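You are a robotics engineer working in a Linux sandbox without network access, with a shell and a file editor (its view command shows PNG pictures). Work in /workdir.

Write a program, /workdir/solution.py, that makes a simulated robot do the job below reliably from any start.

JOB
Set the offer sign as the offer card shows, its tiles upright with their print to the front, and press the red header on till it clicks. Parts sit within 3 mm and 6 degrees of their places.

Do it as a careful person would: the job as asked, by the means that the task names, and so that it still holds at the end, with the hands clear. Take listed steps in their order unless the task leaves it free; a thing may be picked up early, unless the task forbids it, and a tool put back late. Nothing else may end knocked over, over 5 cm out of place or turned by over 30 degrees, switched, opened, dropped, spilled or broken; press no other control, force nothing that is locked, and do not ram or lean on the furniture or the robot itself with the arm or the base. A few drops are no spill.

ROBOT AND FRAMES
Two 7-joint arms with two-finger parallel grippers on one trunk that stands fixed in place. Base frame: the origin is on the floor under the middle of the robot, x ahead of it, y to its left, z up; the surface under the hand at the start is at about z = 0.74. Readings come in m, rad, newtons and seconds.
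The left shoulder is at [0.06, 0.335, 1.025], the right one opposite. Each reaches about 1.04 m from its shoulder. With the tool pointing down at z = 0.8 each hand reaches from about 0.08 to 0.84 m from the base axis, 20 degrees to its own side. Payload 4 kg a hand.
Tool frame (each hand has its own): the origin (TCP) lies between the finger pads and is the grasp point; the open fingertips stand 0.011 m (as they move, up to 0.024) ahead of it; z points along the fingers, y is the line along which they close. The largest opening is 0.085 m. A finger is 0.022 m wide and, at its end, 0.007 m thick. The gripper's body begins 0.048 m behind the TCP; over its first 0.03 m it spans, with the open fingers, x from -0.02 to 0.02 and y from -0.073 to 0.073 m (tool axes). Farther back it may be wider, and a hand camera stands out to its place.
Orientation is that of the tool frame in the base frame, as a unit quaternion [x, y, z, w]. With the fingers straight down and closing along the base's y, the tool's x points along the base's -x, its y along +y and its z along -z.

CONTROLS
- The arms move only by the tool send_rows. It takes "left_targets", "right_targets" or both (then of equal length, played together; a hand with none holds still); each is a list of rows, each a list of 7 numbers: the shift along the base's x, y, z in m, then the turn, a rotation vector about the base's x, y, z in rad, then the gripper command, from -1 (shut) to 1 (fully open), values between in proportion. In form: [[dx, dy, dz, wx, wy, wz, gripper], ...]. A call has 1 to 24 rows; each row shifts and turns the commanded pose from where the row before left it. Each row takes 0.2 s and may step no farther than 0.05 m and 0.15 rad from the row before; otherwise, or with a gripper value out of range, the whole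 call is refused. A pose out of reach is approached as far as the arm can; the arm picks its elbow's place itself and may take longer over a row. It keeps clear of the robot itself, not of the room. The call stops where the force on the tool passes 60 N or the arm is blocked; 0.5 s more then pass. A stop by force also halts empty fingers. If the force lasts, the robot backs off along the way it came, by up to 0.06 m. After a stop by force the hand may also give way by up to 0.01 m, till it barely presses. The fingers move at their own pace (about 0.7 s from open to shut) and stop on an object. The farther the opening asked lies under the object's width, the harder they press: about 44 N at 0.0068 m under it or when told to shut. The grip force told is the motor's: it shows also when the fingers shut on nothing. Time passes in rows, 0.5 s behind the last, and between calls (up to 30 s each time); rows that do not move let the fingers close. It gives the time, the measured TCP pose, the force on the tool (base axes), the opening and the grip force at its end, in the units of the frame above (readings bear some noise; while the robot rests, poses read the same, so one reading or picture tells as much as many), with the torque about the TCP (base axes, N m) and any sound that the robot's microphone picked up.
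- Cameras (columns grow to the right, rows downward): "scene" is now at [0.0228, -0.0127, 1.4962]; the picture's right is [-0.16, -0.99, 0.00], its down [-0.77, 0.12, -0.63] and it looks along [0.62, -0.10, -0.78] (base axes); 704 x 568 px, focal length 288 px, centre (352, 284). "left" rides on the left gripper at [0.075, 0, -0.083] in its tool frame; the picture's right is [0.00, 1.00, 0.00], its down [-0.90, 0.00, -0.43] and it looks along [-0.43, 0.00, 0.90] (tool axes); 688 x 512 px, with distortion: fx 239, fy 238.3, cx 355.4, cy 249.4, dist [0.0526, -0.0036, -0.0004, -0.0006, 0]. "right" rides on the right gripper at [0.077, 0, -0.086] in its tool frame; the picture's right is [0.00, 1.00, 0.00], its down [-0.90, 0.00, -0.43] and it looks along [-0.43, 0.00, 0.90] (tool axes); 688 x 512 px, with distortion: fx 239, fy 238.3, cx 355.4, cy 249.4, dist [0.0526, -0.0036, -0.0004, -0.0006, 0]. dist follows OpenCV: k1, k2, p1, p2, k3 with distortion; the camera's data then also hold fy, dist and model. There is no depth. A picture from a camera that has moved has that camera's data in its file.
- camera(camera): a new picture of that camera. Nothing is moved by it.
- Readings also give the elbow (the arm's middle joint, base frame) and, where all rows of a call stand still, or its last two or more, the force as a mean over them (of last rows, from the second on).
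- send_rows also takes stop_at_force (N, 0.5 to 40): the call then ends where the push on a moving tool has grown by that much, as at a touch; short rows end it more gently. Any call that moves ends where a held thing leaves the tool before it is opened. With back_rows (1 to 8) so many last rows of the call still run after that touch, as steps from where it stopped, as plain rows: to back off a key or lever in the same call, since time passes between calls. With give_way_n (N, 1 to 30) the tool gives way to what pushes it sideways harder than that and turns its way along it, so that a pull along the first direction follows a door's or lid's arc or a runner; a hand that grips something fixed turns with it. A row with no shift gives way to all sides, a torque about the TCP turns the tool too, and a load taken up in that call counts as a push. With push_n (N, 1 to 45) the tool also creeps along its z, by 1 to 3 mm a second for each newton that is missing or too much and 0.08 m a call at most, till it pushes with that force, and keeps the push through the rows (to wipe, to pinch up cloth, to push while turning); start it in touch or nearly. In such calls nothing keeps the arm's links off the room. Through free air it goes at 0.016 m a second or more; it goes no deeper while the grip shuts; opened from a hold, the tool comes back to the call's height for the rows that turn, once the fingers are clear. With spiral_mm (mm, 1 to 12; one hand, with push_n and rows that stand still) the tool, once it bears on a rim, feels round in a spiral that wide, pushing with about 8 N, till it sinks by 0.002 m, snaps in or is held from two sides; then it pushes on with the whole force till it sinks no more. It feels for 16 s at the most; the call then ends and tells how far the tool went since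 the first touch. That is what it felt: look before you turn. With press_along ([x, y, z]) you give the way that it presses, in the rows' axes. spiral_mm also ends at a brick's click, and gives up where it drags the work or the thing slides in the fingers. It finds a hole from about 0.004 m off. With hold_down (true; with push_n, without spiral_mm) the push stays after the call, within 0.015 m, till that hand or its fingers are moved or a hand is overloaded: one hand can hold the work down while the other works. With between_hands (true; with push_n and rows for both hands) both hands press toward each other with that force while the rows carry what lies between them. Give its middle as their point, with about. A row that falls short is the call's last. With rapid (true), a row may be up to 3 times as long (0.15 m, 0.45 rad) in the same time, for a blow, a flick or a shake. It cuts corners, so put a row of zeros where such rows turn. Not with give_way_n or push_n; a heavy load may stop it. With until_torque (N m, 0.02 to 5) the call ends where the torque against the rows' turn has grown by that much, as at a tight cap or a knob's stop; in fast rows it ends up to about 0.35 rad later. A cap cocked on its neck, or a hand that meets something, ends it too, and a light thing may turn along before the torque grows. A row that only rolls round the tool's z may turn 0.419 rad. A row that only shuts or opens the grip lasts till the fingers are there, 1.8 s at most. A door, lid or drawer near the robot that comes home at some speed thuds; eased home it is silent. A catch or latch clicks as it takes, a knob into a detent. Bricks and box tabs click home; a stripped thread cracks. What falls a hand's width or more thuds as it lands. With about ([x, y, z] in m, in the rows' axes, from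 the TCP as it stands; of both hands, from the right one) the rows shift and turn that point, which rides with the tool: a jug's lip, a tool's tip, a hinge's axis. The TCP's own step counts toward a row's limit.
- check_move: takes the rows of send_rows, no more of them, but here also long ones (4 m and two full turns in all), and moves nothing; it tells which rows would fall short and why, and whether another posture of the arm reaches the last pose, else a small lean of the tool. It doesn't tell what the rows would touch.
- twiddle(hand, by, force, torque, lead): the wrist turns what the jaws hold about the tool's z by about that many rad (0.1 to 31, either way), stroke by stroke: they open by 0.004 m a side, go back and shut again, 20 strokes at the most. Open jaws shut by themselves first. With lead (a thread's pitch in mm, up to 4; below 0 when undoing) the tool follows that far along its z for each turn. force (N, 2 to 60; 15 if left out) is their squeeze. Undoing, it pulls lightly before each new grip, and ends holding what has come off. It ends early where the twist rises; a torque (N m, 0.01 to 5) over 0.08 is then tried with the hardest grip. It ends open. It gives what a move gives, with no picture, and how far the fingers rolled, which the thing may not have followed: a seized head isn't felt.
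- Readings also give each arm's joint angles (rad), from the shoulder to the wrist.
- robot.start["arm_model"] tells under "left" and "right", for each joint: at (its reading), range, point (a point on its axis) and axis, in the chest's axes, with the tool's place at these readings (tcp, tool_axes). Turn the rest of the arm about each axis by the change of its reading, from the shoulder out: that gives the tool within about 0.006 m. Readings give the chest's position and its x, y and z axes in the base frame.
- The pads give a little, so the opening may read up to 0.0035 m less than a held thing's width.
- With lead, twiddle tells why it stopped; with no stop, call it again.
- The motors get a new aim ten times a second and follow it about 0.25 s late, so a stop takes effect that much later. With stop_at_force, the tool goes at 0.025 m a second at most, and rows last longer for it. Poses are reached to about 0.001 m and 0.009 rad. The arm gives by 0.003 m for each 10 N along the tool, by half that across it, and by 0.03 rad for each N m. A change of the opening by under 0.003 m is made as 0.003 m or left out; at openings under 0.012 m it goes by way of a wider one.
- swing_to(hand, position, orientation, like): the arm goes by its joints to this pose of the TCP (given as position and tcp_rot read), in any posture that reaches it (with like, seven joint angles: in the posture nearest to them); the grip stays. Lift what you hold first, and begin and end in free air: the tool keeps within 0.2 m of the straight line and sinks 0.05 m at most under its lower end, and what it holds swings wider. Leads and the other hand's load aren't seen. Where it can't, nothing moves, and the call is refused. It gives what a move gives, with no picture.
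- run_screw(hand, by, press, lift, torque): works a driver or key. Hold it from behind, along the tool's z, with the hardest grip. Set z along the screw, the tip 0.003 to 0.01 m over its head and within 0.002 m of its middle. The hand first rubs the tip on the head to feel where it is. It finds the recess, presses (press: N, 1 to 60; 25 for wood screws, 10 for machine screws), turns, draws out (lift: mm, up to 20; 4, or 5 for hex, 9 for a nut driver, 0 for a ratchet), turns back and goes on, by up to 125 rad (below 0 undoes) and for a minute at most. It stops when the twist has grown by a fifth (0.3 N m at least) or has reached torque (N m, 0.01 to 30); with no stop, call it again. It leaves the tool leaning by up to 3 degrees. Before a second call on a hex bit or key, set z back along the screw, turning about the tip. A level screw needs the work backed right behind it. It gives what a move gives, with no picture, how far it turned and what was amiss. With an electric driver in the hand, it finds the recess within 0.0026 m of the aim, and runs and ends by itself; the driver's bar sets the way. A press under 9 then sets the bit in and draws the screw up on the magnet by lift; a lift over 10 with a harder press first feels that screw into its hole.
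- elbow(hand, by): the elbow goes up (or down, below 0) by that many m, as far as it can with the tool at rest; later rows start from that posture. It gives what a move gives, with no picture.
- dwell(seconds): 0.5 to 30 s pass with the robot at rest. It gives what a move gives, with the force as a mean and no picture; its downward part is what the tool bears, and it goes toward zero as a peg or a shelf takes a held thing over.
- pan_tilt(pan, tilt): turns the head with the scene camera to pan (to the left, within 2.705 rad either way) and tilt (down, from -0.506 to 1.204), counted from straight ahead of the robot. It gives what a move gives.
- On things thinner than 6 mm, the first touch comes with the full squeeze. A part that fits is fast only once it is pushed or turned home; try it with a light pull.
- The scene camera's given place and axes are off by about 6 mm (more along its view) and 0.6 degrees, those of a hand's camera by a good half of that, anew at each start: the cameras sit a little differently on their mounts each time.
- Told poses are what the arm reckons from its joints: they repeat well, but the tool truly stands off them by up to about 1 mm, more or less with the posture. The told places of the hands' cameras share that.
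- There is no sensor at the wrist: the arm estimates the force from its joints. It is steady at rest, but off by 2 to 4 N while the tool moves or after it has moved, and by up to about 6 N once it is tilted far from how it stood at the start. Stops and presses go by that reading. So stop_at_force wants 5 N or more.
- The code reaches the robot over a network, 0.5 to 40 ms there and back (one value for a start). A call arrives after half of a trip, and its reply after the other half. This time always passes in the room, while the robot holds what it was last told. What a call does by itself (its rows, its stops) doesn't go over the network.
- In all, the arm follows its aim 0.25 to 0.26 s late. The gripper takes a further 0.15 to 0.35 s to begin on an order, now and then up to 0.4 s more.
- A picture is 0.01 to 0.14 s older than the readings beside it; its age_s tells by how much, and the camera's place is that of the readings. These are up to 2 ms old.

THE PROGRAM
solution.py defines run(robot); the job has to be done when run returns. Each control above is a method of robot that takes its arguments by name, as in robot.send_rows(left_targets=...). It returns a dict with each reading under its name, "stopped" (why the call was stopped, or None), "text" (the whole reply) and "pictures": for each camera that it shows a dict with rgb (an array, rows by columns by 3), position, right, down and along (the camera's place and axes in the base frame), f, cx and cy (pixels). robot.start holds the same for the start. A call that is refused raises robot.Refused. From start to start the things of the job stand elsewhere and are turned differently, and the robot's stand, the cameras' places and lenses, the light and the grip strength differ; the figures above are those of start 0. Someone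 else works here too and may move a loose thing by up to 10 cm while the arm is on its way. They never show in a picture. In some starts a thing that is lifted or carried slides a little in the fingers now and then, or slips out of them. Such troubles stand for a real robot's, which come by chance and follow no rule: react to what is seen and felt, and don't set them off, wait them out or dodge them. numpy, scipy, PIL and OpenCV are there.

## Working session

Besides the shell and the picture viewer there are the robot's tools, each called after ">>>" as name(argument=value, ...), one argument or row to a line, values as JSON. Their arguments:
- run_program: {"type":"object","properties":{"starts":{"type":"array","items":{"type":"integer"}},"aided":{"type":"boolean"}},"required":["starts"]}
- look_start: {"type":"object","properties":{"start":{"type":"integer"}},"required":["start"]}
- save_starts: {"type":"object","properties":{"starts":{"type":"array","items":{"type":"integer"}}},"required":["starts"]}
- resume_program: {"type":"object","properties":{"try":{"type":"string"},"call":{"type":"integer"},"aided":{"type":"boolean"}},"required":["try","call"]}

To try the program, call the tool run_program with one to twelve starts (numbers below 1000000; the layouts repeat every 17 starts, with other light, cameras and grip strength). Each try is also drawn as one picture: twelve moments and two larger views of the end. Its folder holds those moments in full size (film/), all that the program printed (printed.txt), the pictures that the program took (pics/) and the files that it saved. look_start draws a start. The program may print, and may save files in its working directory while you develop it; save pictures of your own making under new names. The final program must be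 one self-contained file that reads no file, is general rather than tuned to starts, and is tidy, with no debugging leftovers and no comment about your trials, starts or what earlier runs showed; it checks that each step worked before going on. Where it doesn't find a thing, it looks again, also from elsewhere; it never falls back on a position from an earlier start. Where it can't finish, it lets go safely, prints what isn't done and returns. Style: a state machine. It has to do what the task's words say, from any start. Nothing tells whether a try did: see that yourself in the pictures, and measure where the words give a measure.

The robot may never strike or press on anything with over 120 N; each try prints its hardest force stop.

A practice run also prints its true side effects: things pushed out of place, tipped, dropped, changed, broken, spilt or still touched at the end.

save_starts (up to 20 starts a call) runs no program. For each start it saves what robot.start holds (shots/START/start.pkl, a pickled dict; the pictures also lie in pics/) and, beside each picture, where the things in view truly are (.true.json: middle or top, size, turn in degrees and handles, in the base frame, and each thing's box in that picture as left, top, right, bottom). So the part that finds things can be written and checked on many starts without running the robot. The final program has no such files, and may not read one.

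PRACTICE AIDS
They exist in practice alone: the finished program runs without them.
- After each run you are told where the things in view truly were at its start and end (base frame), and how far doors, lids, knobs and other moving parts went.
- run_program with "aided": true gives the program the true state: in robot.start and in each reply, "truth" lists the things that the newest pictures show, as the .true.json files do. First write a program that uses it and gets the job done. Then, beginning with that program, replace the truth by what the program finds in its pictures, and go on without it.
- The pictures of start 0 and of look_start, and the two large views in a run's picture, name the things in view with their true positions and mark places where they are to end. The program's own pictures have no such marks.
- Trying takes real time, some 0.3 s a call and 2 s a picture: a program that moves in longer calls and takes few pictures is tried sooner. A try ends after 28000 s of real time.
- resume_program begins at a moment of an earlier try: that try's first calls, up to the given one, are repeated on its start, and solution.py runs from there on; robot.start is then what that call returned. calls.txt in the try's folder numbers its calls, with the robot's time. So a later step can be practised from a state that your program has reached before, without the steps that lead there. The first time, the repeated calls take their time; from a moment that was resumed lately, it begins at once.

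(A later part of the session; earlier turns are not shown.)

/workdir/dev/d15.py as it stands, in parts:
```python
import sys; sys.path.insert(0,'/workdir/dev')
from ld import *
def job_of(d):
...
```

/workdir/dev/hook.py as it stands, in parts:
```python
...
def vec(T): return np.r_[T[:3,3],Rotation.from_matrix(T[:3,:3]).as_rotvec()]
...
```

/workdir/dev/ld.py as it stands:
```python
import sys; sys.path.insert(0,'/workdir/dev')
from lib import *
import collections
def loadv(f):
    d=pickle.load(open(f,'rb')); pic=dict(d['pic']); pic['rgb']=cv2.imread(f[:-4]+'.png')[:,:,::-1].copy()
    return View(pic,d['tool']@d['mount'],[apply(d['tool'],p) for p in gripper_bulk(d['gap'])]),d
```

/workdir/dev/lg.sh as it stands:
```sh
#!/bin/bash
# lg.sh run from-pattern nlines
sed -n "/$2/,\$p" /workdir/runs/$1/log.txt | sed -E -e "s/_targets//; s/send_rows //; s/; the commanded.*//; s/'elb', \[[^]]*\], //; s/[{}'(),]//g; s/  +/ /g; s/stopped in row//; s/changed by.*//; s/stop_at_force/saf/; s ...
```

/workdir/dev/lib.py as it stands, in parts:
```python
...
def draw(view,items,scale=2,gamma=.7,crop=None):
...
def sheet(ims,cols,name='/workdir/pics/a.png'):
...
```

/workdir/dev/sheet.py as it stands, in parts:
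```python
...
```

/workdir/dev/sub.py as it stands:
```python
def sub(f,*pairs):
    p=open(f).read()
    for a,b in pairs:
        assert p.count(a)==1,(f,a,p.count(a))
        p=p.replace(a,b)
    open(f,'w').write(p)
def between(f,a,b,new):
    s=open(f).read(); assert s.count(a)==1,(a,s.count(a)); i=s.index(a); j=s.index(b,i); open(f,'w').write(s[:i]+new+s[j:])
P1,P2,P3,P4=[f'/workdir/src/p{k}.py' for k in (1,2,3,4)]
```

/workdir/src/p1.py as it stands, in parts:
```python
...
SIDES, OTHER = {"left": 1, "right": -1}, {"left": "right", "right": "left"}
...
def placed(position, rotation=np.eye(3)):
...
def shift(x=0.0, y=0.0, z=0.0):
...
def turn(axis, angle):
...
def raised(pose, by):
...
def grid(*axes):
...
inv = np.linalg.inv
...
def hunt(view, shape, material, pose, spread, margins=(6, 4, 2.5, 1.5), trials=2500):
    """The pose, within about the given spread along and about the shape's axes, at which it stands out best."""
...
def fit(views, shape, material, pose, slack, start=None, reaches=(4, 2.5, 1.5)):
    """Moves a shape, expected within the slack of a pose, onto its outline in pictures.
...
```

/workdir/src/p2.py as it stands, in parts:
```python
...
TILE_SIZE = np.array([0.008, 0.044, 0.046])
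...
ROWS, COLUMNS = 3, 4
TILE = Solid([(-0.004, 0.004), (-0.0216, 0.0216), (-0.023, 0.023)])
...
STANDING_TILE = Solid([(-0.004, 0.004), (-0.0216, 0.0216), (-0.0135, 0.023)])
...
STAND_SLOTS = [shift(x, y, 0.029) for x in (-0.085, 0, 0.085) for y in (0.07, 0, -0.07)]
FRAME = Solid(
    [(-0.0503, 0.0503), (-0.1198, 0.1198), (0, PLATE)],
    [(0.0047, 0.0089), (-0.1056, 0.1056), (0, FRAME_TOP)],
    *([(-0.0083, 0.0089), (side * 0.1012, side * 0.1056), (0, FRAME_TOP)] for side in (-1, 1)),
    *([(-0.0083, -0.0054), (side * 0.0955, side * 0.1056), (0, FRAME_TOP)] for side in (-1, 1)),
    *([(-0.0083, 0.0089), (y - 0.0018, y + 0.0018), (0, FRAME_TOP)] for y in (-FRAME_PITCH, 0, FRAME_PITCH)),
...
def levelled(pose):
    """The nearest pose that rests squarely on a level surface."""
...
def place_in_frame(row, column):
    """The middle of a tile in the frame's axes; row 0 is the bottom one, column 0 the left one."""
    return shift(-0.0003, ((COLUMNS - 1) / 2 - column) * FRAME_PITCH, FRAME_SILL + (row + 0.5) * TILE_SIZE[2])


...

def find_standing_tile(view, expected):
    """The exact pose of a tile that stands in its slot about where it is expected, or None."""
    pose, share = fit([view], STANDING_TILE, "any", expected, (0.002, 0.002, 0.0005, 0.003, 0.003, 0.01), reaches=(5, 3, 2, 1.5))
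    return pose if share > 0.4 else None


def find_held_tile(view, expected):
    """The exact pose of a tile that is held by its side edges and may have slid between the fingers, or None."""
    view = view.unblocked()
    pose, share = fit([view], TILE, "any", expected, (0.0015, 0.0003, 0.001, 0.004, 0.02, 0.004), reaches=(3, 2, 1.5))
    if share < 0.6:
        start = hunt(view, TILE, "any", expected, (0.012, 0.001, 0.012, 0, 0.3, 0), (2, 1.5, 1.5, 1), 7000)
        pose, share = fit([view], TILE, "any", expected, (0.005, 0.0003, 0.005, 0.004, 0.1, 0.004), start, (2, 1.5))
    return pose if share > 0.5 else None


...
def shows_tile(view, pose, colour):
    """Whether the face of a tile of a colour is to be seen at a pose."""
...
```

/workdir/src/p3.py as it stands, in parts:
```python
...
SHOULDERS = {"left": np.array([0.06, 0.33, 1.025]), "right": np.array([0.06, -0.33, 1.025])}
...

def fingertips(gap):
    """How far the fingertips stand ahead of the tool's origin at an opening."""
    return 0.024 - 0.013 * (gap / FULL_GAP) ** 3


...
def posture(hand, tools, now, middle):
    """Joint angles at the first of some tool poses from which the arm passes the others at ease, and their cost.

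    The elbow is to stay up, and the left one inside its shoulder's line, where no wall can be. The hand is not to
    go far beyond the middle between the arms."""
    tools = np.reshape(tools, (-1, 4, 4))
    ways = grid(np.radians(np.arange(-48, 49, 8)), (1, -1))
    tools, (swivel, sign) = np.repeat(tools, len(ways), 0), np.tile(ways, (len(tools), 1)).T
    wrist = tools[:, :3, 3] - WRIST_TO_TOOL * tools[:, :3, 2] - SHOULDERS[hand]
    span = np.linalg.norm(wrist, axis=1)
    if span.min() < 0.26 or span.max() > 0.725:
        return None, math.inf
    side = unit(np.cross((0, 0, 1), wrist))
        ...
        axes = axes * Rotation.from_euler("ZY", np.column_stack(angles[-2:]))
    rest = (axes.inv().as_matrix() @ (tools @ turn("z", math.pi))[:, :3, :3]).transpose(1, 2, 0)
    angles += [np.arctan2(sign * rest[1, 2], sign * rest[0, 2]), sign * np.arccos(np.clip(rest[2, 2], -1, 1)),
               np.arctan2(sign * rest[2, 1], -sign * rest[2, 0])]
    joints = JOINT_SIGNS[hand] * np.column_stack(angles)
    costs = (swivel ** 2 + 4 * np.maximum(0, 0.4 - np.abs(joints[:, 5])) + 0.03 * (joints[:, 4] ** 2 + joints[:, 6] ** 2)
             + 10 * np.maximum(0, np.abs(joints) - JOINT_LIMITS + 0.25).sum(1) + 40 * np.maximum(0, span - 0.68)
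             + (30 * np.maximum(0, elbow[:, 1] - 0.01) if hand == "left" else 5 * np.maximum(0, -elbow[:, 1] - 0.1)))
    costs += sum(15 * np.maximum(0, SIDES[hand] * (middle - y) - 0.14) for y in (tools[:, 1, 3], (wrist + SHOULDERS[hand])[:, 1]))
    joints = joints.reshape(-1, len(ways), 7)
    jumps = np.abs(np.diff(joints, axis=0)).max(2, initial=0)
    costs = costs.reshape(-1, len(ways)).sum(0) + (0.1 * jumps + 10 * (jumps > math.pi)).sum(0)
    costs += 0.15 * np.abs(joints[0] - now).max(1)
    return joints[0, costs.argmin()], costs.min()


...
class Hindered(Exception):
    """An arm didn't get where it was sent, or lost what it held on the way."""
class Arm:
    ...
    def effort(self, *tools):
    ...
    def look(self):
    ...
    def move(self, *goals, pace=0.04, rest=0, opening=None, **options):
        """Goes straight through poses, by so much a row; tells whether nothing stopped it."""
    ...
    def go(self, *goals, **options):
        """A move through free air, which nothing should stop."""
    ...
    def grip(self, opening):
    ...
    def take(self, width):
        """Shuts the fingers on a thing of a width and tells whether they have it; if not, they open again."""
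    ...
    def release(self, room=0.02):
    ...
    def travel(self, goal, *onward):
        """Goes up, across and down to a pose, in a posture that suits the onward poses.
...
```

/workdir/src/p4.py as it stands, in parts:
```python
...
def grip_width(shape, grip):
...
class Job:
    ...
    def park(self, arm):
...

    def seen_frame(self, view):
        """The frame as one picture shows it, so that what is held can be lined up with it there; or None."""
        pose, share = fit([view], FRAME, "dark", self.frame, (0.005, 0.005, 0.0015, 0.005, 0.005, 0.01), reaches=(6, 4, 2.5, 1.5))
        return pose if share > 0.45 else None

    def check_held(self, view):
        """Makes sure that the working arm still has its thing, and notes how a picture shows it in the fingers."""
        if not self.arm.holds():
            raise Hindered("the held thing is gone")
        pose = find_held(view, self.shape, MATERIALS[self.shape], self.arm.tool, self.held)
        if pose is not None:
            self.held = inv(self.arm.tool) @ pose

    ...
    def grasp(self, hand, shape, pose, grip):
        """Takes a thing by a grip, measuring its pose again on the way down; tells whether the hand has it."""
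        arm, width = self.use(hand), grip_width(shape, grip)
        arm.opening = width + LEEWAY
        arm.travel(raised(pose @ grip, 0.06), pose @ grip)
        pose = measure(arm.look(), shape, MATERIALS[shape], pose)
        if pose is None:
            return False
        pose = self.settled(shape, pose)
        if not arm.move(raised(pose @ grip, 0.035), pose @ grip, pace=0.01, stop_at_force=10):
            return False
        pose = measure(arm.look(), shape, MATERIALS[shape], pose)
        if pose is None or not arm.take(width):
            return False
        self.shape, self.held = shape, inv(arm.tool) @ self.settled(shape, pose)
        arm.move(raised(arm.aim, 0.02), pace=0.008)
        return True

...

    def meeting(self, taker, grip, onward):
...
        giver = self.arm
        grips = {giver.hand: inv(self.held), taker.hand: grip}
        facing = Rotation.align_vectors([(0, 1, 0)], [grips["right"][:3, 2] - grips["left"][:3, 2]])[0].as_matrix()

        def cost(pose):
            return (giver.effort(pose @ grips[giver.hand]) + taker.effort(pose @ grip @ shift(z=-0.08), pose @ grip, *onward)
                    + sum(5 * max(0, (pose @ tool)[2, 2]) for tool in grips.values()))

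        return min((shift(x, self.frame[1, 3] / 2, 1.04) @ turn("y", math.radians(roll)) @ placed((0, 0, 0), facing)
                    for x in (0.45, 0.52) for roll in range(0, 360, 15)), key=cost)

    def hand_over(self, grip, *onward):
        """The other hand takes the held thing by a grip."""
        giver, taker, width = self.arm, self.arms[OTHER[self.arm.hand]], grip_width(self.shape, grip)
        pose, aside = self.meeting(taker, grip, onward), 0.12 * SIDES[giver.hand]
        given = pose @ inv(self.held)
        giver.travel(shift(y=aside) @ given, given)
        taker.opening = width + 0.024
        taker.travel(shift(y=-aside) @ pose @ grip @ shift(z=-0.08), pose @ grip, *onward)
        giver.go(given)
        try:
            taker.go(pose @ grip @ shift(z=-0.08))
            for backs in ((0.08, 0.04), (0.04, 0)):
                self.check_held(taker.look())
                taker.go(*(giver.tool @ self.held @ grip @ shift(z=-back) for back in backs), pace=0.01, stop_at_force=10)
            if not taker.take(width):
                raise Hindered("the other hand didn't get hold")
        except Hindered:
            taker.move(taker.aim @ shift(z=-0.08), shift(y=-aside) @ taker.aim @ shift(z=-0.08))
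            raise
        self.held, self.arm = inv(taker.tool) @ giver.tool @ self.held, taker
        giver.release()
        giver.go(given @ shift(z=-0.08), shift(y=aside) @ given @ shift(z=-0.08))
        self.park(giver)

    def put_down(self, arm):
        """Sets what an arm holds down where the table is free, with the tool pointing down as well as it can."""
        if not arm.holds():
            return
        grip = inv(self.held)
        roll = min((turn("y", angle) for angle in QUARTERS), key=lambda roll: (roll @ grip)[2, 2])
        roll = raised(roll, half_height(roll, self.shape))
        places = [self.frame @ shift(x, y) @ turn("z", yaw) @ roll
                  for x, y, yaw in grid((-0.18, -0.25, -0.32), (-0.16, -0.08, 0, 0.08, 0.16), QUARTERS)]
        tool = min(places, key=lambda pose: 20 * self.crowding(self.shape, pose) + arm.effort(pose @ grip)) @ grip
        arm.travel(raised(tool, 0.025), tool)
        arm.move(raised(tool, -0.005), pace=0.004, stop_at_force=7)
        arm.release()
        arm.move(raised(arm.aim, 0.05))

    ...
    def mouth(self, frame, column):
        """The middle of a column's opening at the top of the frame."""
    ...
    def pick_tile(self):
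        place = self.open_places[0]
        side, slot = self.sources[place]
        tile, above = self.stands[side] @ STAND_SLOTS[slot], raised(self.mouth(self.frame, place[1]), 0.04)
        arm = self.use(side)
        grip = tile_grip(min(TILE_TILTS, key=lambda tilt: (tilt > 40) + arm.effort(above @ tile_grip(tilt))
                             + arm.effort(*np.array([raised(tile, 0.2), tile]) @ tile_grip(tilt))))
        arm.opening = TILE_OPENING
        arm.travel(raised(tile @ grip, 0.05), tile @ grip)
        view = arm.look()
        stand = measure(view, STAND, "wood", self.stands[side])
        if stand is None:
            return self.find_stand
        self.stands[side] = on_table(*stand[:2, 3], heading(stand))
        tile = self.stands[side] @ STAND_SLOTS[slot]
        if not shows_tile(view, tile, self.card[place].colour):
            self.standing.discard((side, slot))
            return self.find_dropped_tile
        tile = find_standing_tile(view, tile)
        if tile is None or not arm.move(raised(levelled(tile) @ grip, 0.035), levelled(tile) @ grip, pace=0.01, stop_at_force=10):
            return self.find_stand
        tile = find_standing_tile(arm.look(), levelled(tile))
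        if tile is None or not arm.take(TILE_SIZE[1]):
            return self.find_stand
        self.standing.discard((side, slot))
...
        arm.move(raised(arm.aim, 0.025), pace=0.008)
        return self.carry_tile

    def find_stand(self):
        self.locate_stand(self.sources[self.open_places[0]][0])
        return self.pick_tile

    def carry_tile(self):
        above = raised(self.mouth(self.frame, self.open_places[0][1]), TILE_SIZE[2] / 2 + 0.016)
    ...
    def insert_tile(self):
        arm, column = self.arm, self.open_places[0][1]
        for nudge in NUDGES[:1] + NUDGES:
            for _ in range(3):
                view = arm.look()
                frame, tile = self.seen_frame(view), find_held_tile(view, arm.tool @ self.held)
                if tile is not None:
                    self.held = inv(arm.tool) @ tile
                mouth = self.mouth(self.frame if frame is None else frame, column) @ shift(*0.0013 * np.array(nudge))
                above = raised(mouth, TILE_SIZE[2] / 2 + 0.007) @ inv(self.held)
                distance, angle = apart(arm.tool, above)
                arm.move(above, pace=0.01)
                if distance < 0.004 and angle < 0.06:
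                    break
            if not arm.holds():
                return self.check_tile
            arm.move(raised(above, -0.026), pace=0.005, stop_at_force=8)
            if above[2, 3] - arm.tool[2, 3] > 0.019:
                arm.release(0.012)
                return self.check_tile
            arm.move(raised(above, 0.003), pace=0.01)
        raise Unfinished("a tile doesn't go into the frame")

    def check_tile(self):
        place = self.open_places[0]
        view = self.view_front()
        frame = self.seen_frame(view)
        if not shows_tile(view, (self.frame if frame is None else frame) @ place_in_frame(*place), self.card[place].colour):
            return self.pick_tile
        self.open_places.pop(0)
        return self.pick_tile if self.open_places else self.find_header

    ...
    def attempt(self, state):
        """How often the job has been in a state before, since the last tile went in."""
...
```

```bash
cd /workdir; bash dev/lg.sh 021_start2 "STATE turn_tile" 26 | cut -c1-170; grep -E "#12[2-4] " runs/021_start2/log.txt | cut -c1-420; grep -E "elb\b" runs/021_start4/log.txt | awk -F"'elb', " '{split($2,a,","); if (a[2]+0>0.40) print substr($0,1,150), a[2]}' | head; python3 dev/sheet.py pics/a.png 3 0.62 0.8 - $(ls runs/021_start0/v*pick_tile*.png | sed -n '3,3p') $(ls runs/021_start1/v*pick_tile*.png | sed -n '3,4p') $(ls runs/021_start4/v3[3-9]*find_dropped*.png | head -1) $(ls runs/021_start2/v*turn_tile*.png | head -1) $(ls runs/021_start4/v*turn_tile*.png | head -1)
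```

```text
STATE turn_tile after call 107 t 223.9 open 11
 #108 left: 7 t 225.8 l [0.4571 0.2681 0.9901] F [0.1 -0.1 0.7] gap 0.0459 [-0.0 1.1 -0.6] 
 #109 swing_to t 231.4 l [0.5198 0.1095 1.0392] F [-1.6 -0.1 2.3] gap 0.0459 [-1.5 1.8 -1.0] 
 #110 left: 2 t 232.3 l [0.5197 0.1094 1.0391] F [-1.6 -0.1 2.3] gap 0.0459 [-1.5 1.8 -1.0] 
 #111 swing_to t 239.8 r [0.5201 -0.2476 1.0502] F [3.1 1.8 -0.2] gap 0.0568 [-1.1 1.7 0.4] 
 #112 right: 2 t 240.7 r [0.5197 -0.2474 1.0396] F [6.4 0.1 0.2] gap 0.0675 [-1.1 1.7 0.4] 
 #113 left: 3 t 241.8 l [0.5203 -0.0104 1.0386] F [-0.9 1.4 3.3] gap 0.0459 [-1.7 1.6 -1.0] 
 #114 right: 3 t 243.0 r [0.5198 -0.1279 1.0399] F [3.5 0.2 -1.6] gap 0.0675 [-1.3 1.5 0.5] 
 #115 look v115_turn_tile_r
 fit TILE any 0.78 [ 1. 0.3 -2.7 2.3 -1.8 -6.6] at [ 0.5232 -0.0304 1.0379]
 #116 right: 5 saf: 10 t 245.4 r [0.5225 -0.0886 1.0375] F [3.7 0.0 0.7] gap 0.0675 [-1.3 1.5 0.5] 
 #117 look v117_turn_tile_r
 fit TILE any 0.72 [ 0.9 -0.2 0.1 1.1 -0.5 -124.6] at [ 0.523 -0.0313 1.0378]
 #118 right: 6 saf: 10 t 248.1 r [0.5213 -0.0493 1.0352] F [5.0 0.1 0.0] gap 0.0675 [-1.5 1.4 0.7] 
 #119 right: 1 t 249.9 r [0.5214 -0.0495 1.0351] F [3.4 0.5 0.1] gap 0.0445 [-1.5 1.4 0.7] 
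 #120 left: 1 t 251.2 l [0.5194 -0.0104 1.0395] F [-1.0 1.0 2.7] gap 0.0655 [-1.7 1.6 -1.0] 
 #121 left: 5 t 252.8 l [0.5195 0.1895 1.0392] F [-0.3 1.5 3.1] gap 0.0655 [-1.3 1.8 -1.1] 
 #122 left: 2 t 253.7 l [0.5196 0.1898 1.0494] F [-1.0 0.7 1.7] gap 0.0655 [-1.3 1.8 -1.1] 
 #123 swing_to t 256.4 l [0.5661 0.2509 1.0028] F [-1.3 1.0 3.9] gap 0.0655 [-1.3 1.5 -0.8] stopped  the arm was blocked
STATE recover after call 123 t 256.4 open 11
 #124 left: 3 t 257.6 l [0.5621 0.2502 1.029] F [0.2 0.8 3.1] gap 0.0655 [-1.3 1.5 -0.8]  3  the arm was blocked
STATE recover after call 124 t 257.6 open 11
 #125 left: 2 t 258.6 l [0.5599 0.2494 1.0505] F [-0.2 2.6 3.5] gap 0.0655 [-1.3 1.6 -0.9] 
 #126 swing_to t 265.5 l [0.4498 0.2812 1.0797] F [-1.0 -0.7 1.6] gap 0.0655 [-0.2 0.9 0.1] 
 #127 left: 2 t 266.5 l [0.4499 0.2813 1.0799] F [-1.0 -0.6 1.6] gap 0.0655 [-0.2 0.9 0.1] 
 #128 swing_to t 271.6 r [0.4707 -0.0594 0.9899] F [0.5 -0.3 -1.6] gap 0.0445 [-0.0 1.2 -0.6] 
  #122 send_rows {'left_targets': 2} t 253.7 ('l', [0.5196, 0.1898, 1.0494], 'F', [-1.0, 0.7, 1.7], 'gap', 0.0655, 'elb', [0.35, 0.44, 1.31], [-1.3, 1.8, -1.1])  
  #123 swing_to {} t 256.4 ('l', [0.5661, 0.2509, 1.0028], 'F', [-1.3, 1.0, 3.9], 'gap', 0.0655, 'elb', [0.31, 0.37, 1.36], [-1.3, 1.5, -0.8]) stopped (left hand): the arm was blocked; the commanded pose is now the measured one 
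  #124 send_rows {'left_targets': 3} t 257.6 ('l', [0.5621, 0.2502, 1.029], 'F', [0.2, 0.8, 3.1], 'gap', 0.0655, 'elb', [0.29, 0.37, 1.37], [-1.3, 1.5, -0.8]) stopped in row 3 (left hand): the arm was blocked; the commanded pose is now the measured one 
  #103 send_rows {'left_targets': 6} t 225.2 ('l', [0.4499, 0.2134, 1.0399], 'F', [-1.9, -1.9, 3.3], 'gap', 0.0627, 'elb', [0.33, 0.46, 1.32], [-1.2,   0.46
  #104 send_rows {'left_targets': 2} t 226.9 ('l', [0.4497, 0.215, 1.0497], 'F', [-0.7, -1.9, 0.4], 'gap', 0.0627, 'elb', [0.32, 0.46, 1.33], [-1.2, 1  0.46
  #267 swing_to {} t 534.6 ('l', [0.5204, 0.2139, 1.0499], 'F', [-0.6, -2.3, 2.9], 'gap', 0.0549, 'elb', [0.35, 0.46, 1.3], [1.9, -1.8, -0.6])    0.46
  #268 send_rows {'left_targets': 2} t 535.5 ('l', [0.5202, 0.2138, 1.0394], 'F', [-1.6, -0.4, 4.1], 'gap', 0.07, 'elb', [0.35, 0.46, 1.3], [1.9, -1.8  0.46
```

View /workdir/pics/a.png

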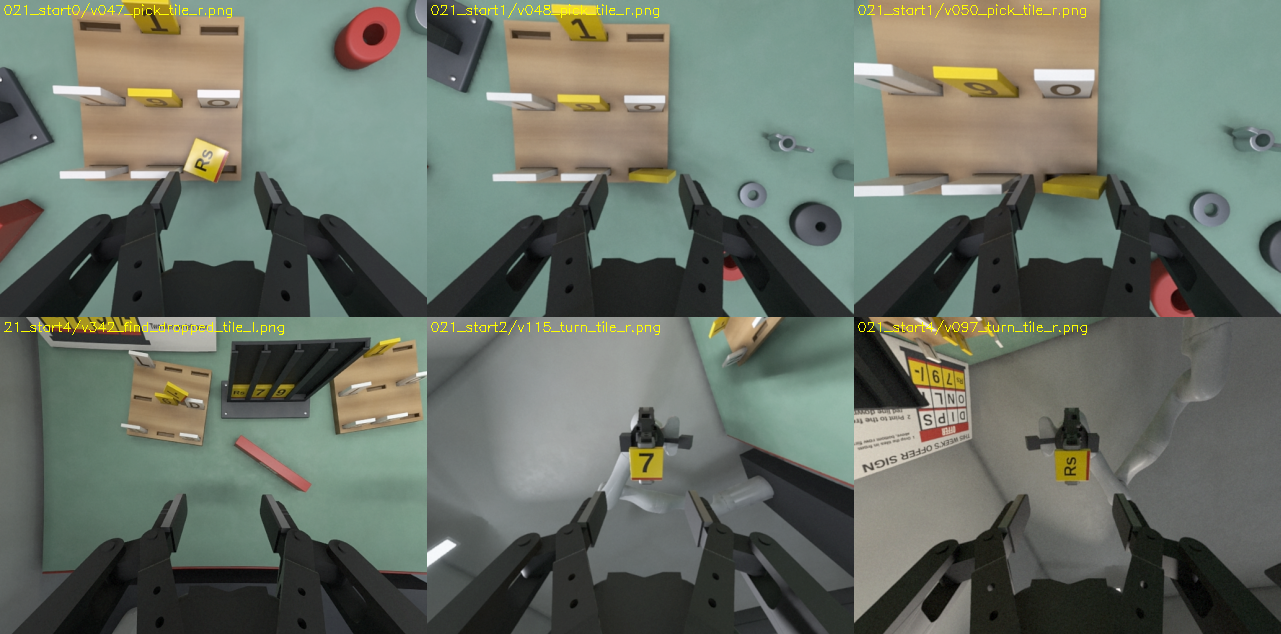

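```bash
cd /workdir && sed -n '/#25[89] swing/,/#285/p' runs/021_start2/log.txt | sed -E -e "s/_targets//; s/send_rows //; s/; the commanded.*//; s/'elb', .*\]\)//; s/[{}'(),]//g; s/  +/ /g; s/stopped in row//; s/changed by.*//; s/stop_at_force/saf/; s/(left|right) hand://" | grep -vE "look|swing" | cut -c1-120; for r in 021_start2 021_start4; do echo $r; grep -E "fit TILE any" -B1 runs/$r/log.txt | grep -A1 "fit FRAME" | grep -v "^--" | paste - - | sed -E 's/ +/ /g; s/\[[^]]*\] at//g' | cut -c1-140 | head -24; done
```

```text
 #261 right: 4 t 506.7 r [0.6413 -0.0847 0.9684] F [3.5 0.3 1.0] gap 0.044 
 #262 right: 3 t 508.0 r [0.7017 -0.0845 0.9683] F [3.1 1.0 0.7] gap 0.044 
STATE insert_tile after call 262 t 508.0 open 10
 fit FRAME dark 1.0 [ 0.5 -0. 0. 0.5 0.1 -2.1] at [ 0.7212 -0.0588 0.74 ]
 fit TILE any 0.88 [ 0.3 0.3 -1.7 -0.1 -9.9 0.7] at [ 0.7209 -0.0844 0.952 ]
 #264 right: 1 t 508.9 r [0.7016 -0.0843 0.9607] F [3.4 2.4 2.3] gap 0.044 
 fit FRAME dark 0.58 [ 0.9 0.7 0.1 0.3 0.2 -1.6] at [ 0.7216 -0.0581 0.7401]
 fit TILE any 0.87 [ 0.3 0. -0. -0.3 -12.5 0.9] at [ 0.7209 -0.0841 0.9442]
 #266 right: 1 t 509.9 r [0.7028 -0.0839 0.962] F [5.0 0.9 1.6] gap 0.044 
 #267 right: 6 saf: 8 t 511.4 r [0.7021 -0.0844 0.9537] F [4.1 1.6 1.5] gap 0.044  5  the force on the tool 
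 #268 right: 2 t 512.3 r [0.7021 -0.0833 0.9639] F [2.2 0.6 0.0] gap 0.044 
 fit FRAME dark 0.69 [-4.2 -0. -0.3 -0. -0.7 0.1] at [ 0.7165 -0.0588 0.7397]
 fit TILE any 0.87 [ 0. 0. -0. 0.2 -0.5 0.7] at [ 0.7211 -0.0832 0.947 ]
 #270 right: 1 t 513.2 r [0.6971 -0.0837 0.9606] F [4.7 3.5 -0.4] gap 0.044 
 fit FRAME dark 0.6 [ 0.9 1.1 0.2 0. -0. 0.2] at [ 0.7216 -0.0577 0.7402]
 fit TILE any 0.87 [-0.1 -0. 0.1 -0.3 -0.6 0.4] at [ 0.716 -0.0836 0.9438]
 #272 right: 1 t 514.1 r [0.7028 -0.0834 0.9608] F [2.0 2.1 1.5] gap 0.044 
 fit FRAME dark 0.54 [ 0.7 0.5 0.1 0.2 0.2 -1.1] at [ 0.7215 -0.0583 0.7401]
 fit TILE any 0.86 [-0. -0. 0. 0.3 0.3 0.4] at [ 0.7217 -0.0834 0.944 ]
 #274 right: 1 t 515.1 r [0.7026 -0.0831 0.9612] F [2.0 2.1 1.5] gap 0.044 
 #275 right: 6 saf: 8 t 516.6 r [0.7026 -0.0841 0.9536] F [3.4 1.0 0.8] gap 0.044  5  the force on the tool 
 #276 right: 2 t 517.5 r [0.7023 -0.0834 0.9643] F [2.9 2.7 -0.6] gap 0.044 
 fit FRAME dark 0.69 [-4.1 -0. -0.3 -0.2 -0.7 1.1] at [ 0.7166 -0.0588 0.7397]
 fit TILE any 0.87 [ 0. 0. -0. 0.3 -0.4 0.4] at [ 0.7211 -0.0832 0.9474]
 #278 right: 1 t 518.5 r [0.696 -0.0833 0.9607] F [4.6 1.8 1.9] gap 0.044 
 fit FRAME dark 0.59 [ 0.9 0.4 0.1 0.5 -0.2 -0.8] at [ 0.7216 -0.0584 0.7401]
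 fit TILE any 0.85 [-0. -0. 0. -0.2 0.8 0.5] at [ 0.7148 -0.0831 0.9439]
 #280 right: 1 t 519.4 r [0.7011 -0.0839 0.9611] F [3.1 2.0 1.8] gap 0.044 
 fit FRAME dark 0.56 [ 1. 0.5 0.1 0.7 0.3 -3.9] at [ 0.7217 -0.0583 0.7401]
 fit TILE any 0.85 [ 0. -0. -0. 0.1 -0.8 0. ] at [ 0.72 -0.0837 0.9443]
 #282 right: 1 t 520.3 r [0.7009 -0.0829 0.9617] F [2.9 -0.6 0.7] gap 0.044 
 #283 right: 6 saf: 8 t 522.1 r [0.7016 -0.0845 0.9358] F [3.7 -0.9 2.3] gap 0.044 
 #284 right: 1 t 523.2 r [0.7007 -0.0833 0.9356] F [3.6 2.2 0.6] gap 0.0549 thud
STATE check_tile after call 284 t 523.2 open 10
 #285 right: 6 t 524.9 r [0.5595 -0.0831 1.05] F [6.1 1.7 1.4] gap 0.0549 
021_start2
 fit FRAME dark 0.83  [ 0.7208 -0.0577 0.7413]	 fit TILE any 0.55  [0.7193 0.0185 0.9547]
 fit FRAME dark 0.87  [ 0.7202 -0.0585 0.7409]	 fit TILE any 0.8  [0.7197 0.018 0.9471]
 fit FRAME dark 1.0  [ 0.7218 -0.0588 0.7401]	 fit TILE any 0.85  [ 0.7212 -0.0337 0.9517]
 fit FRAME dark 0.63  [ 0.7214 -0.0603 0.7402]	 fit TILE any 0.86  [ 0.7213 -0.034 0.944 ]
 fit FRAME dark 1.0  [ 0.7212 -0.0588 0.74 ]	 fit TILE any 0.88  [ 0.7209 -0.0844 0.952 ]
 fit FRAME dark 0.58  [ 0.7216 -0.0581 0.7401]	 fit TILE any 0.87  [ 0.7209 -0.0841 0.9442]
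 fit FRAME dark 0.69  [ 0.7165 -0.0588 0.7397]	 fit TILE any 0.87  [ 0.7211 -0.0832 0.947 ]
 fit FRAME dark 0.6  [ 0.7216 -0.0577 0.7402]	 fit TILE any 0.87  [ 0.716 -0.0836 0.9438]
 fit FRAME dark 0.54  [ 0.7215 -0.0583 0.7401]	 fit TILE any 0.86  [ 0.7217 -0.0834 0.944 ]
 fit FRAME dark 0.69  [ 0.7166 -0.0588 0.7397]	 fit TILE any 0.87  [ 0.7211 -0.0832 0.9474]
 fit FRAME dark 0.59  [ 0.7216 -0.0584 0.7401]	 fit TILE any 0.85  [ 0.7148 -0.0831 0.9439]
 fit FRAME dark 0.56  [ 0.7217 -0.0583 0.7401]	 fit TILE any 0.85  [ 0.72 -0.0837 0.9443]
 fit FRAME dark 0.95  [ 0.7209 -0.0596 0.7402]	 fit TILE any 0.85  [ 0.7214 -0.1353 0.9529]
 fit FRAME dark 0.82  [ 0.7213 -0.0593 0.7402]	 fit TILE any 0.87  [ 0.7201 -0.1367 0.9441]
021_start4
 fit FRAME dark 0.79  [ 0.6701 -0.011 0.7398]	 fit TILE any 0.7  [0.6712 0.0673 0.9532]
 fit FRAME dark 0.88  [ 0.671 -0.0097 0.7405]	 fit TILE any 0.78  [0.6684 0.0666 0.9438]
 fit FRAME dark 1.0  [ 0.6707 -0.0093 0.74 ]	 fit TILE any 0.84  [0.6711 0.017 0.9525]
 fit FRAME dark 0.67  [ 0.6713 -0.0103 0.7402]	 fit TILE any 0.82  [0.6715 0.0158 0.944 ]
 fit FRAME dark 1.0  [ 0.671 -0.0099 0.74 ]	 fit TILE any 0.83  [ 0.6712 -0.0345 0.9534]
 fit FRAME dark 0.86  [ 0.6685 -0.0088 0.7396]	 fit TILE any 0.81  [ 0.6717 -0.0357 0.9444]
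 fit FRAME dark 0.71  [ 0.6706 -0.01 0.7402]	 fit TILE any 0.87  [ 0.6672 -0.0352 0.9442]
```

```bash
cd /workdir && cat > /tmp/e8.py <<'E'
import sys,re; sys.path.insert(0,'/workdir/dev')
from sub import *
between(P2,'def find_standing_tile','def find_held_tile','''def find_standing_tile(view, expected):
    """The exact pose of a tile that stands, perhaps crookedly, in its slot about where it is expected; or None."""
    pose, share = fit([view], STANDING_TILE, "any", expected, (0.002, 0.002, 0.0005, 0.003, 0.003, 0.01), reaches=(5, 3, 2, 1.5))
    if share > 0.4:
        return pose
    start = hunt(view, STANDING_TILE, "any", raised(expected, 0.003), (0.002, 0.005, 0.004, 0.3, 0.1, 0.05), (3, 2, 1.5))
    pose, share = fit([view], STANDING_TILE, "any", start, (0.001, 0.001, 0.001, 0.03, 0.02, 0.01), reaches=(2.5, 1.5))
    return levelled(pose) if share > 0.45 else None


''')
sub(P2,('return shift(-0.0003, ((COLUMNS','return shift(-0.0007, ((COLUMNS'))
sub(P3,('''    The elbow is to stay up, and the left one inside its shoulder's line, where no wall can be. The hand is not to
    go far beyond the middle between the arms."""''','''    The elbow is to stay up, the left arm off the wall at its side, and the hand not far beyond the middle of the work."""'''),
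('''    costs += sum(15 * np.maximum(0, SIDES[hand] * (middle - y) - 0.14) for y in (tools[:, 1, 3], (wrist + SHOULDERS[hand])[:, 1]))
''','''    for y in (tools[:, 1, 3] - middle, wrist[:, 1] + SHOULDERS[hand][1] - middle):
        costs += 15 * np.maximum(0, -SIDES[hand] * y - 0.14) + 60 * np.maximum(0, y - 0.44)
'''))
between(P4,'    def seen_frame','    def check_held','''    def seen_frame(self, view):
        """The frame as one picture shows it, so that what is held can be lined up with it there, and how well it shows."""
        pose, share = fit([view], FRAME, "dark", self.frame, (0.005, 0.005, 0.0015, 0.005, 0.005, 0.01), reaches=(6, 4, 2.5, 1.5))
        return (pose, share) if share > 0.45 else (self.frame, 0.0)

''')
between(P4,'    def meeting','    def put_down','''    def meeting(self, taker, grip, onward):
        """The pose at which the held thing is easiest to take by a grip, from which the tool goes on to onward poses."""
        giver = self.arm
        grips = {giver.hand: inv(self.held), taker.hand: grip}
        facing = Rotation.align_vectors([(0, 1, 0)], [grips["right"][:3, 2] - grips["left"][:3, 2]])[0].as_matrix()

        def cost(pose):
            given, taken = pose @ grips[giver.hand], pose @ grip
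            return (giver.effort(given, backed_off(giver.hand, given)) + taker.effort(backed_off(taker.hand, taken), taken, *onward)
                    + 5 * max(0, given[2, 2]) + 5 * max(0, taken[2, 2]))

        return min((shift(x, self.frame[1, 3] + y, 1.04) @ turn("y", roll) @ placed((0, 0, 0), facing)
                    for x, y, roll in grid((0.45, 0.52), (0, -0.06, -0.12), np.radians(range(0, 360, 15)))), key=cost)

    def hand_over(self, grip, *onward):
        """The other hand takes the held thing by a grip."""
        giver, taker, width = self.arm, self.arms[OTHER[self.arm.hand]], grip_width(self.shape, grip)
        pose = self.meeting(taker, grip, onward)
        given = pose @ inv(self.held)
        giver.travel(shift(y=0.1 * SIDES[giver.hand]) @ given, given)
        taker.opening = width + 0.024
        taker.travel(backed_off(taker.hand, pose @ grip), pose @ grip, *onward)
        giver.go(given)
        try:
            taker.go(pose @ grip @ shift(z=-0.08))
            for backs in ((0.08, 0.04), (0.04, 0)):
                self.check_held(taker.look())
                taker.go(*(giver.tool @ self.held @ grip @ shift(z=-back) for back in backs), pace=0.01, stop_at_force=10)
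            if not taker.take(width):
                raise Hindered("the other hand didn't get hold")
        except Hindered:
            taker.move(taker.aim @ shift(z=-0.08), backed_off(taker.hand, taker.aim))
            raise
        self.held, self.arm = inv(taker.tool) @ giver.tool @ self.held, taker
        giver.release()
        giver.go(given @ shift(z=-0.08), backed_off(giver.hand, given))
        self.park(giver)

''')
sub(P3,('def fingertips(gap):','''def backed_off(hand, tool):
    return shift(y=0.08 * SIDES[hand]) @ tool @ shift(z=-0.08)


def fingertips(gap):'''))
between(P4,'        tile = self.stands[side] @ STAND_SLOTS[slot]\n        if not shows','    def find_stand','''        tile = self.stands[side] @ STAND_SLOTS[slot]
        shown = shows_tile(view, tile, self.card[place].colour)
        self.standing.discard((side, slot))
        if shown and self.take_standing(find_standing_tile(view, tile), grip):
            return self.carry_tile
        return self.find_stand if shown and self.attempt(self.pick_tile) % 2 == 0 else self.find_dropped_tile

    def take_standing(self, tile, grip):
        """Draws a tile out of its slot, measuring its pose again before the fingers shut; tells whether the hand has it."""
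        arm = self.arm
        if tile is None or not arm.move(raised(levelled(tile) @ grip, 0.035), levelled(tile) @ grip, pace=0.01, stop_at_force=10):
            return False
        tile = find_standing_tile(arm.look(), levelled(tile))
        if tile is None or not arm.take(TILE_SIZE[1]):
            return False
        self.shape, self.held = TILE, placed((inv(arm.tool) @ tile)[:3, 3] * (1, 0, 1), inv(grip)[:3, :3])
        arm.move(raised(arm.aim, 0.025), pace=0.008)
        return True

''')
sub(P4,('''        arm, column = self.arm, self.open_places[0][1]
''','''        arm, column, frames = self.arm, self.open_places[0][1], []
'''),
('''                frame, tile = self.seen_frame(view), find_held_tile(view, arm.tool @ self.held)
''','''                frames.append(self.seen_frame(view))
                frame, tile = max(frames, key=lambda seen: seen[1])[0], find_held_tile(view, arm.tool @ self.held)
'''),
('self.mouth(self.frame if frame is None else frame, column)','self.mouth(frame, column)'),
('''        frame = self.seen_frame(view)
        if not shows_tile(view, (self.frame if frame is None else frame) @''','''        if not shows_tile(view, self.seen_frame(view)[0] @'''),
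('''        frame = self.seen_frame(view)
        seat = self.seat(self.frame if frame is None else frame)
        arm.go(''','''        seat = self.seat(self.seen_frame(view)[0])
        arm.go('''),
('''        frame = self.seen_frame(view)
        seat = self.seat(self.frame if frame is None else frame)
''','''        seat = self.seat(self.seen_frame(view)[0])
'''))
E
python3 /tmp/e8.py; cat > dev/d19.py <<'E'
import sys; sys.path.insert(0,'/workdir/dev')
from d15 import *
import builtins
_f=fit
ims=[]
for f in sys.argv[1:]:
    v,d=loadv(f); J=job_of(d); side,slot=J.sources[J.open_places[0]]; e=J.stands[side]@STAND_SLOTS[slot]
    p0,s0=fit([v], STANDING_TILE, "any", e, (0.002, 0.002, 0.0005, 0.003, 0.003, 0.01), reaches=(5, 3, 2, 1.5))
    start = hunt(v, STANDING_TILE, "any", raised(e, 0.003), (0.002, 0.005, 0.004, 0.3, 0.1, 0.05), (3, 2, 1.5))
    p,s=fit([v], STANDING_TILE, "any", start, (0.001, 0.001, 0.001, 0.03, 0.02, 0.01), reaches=(2.5, 1.5))
    print(f[5:25],shows_tile(v,e,'yellow'),round(s0,2),round(s,2),(vec(inv(e)@p)*1000).round(0))
    ims.append(draw(v,[(STANDING_TILE,p)],3,1,(400,300)))
sheet(ims,3)
E
python3 dev/d19.py runs/021_start0/v047*.pkl runs/021_start1/v0{48,50}*.pkl
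```

```text
021_start0/v047_pick True 0.4 0.58 [   2.   -3.    5.   -8. -114.   -4.]
021_start1/v048_pick True 0.41 0.8 [ -2.  -5.   4. -48.  70. -55.]
021_start1/v050_pick True 0.33 0.62 [ -2.  -6.   0. -90.  23. -64.]
```

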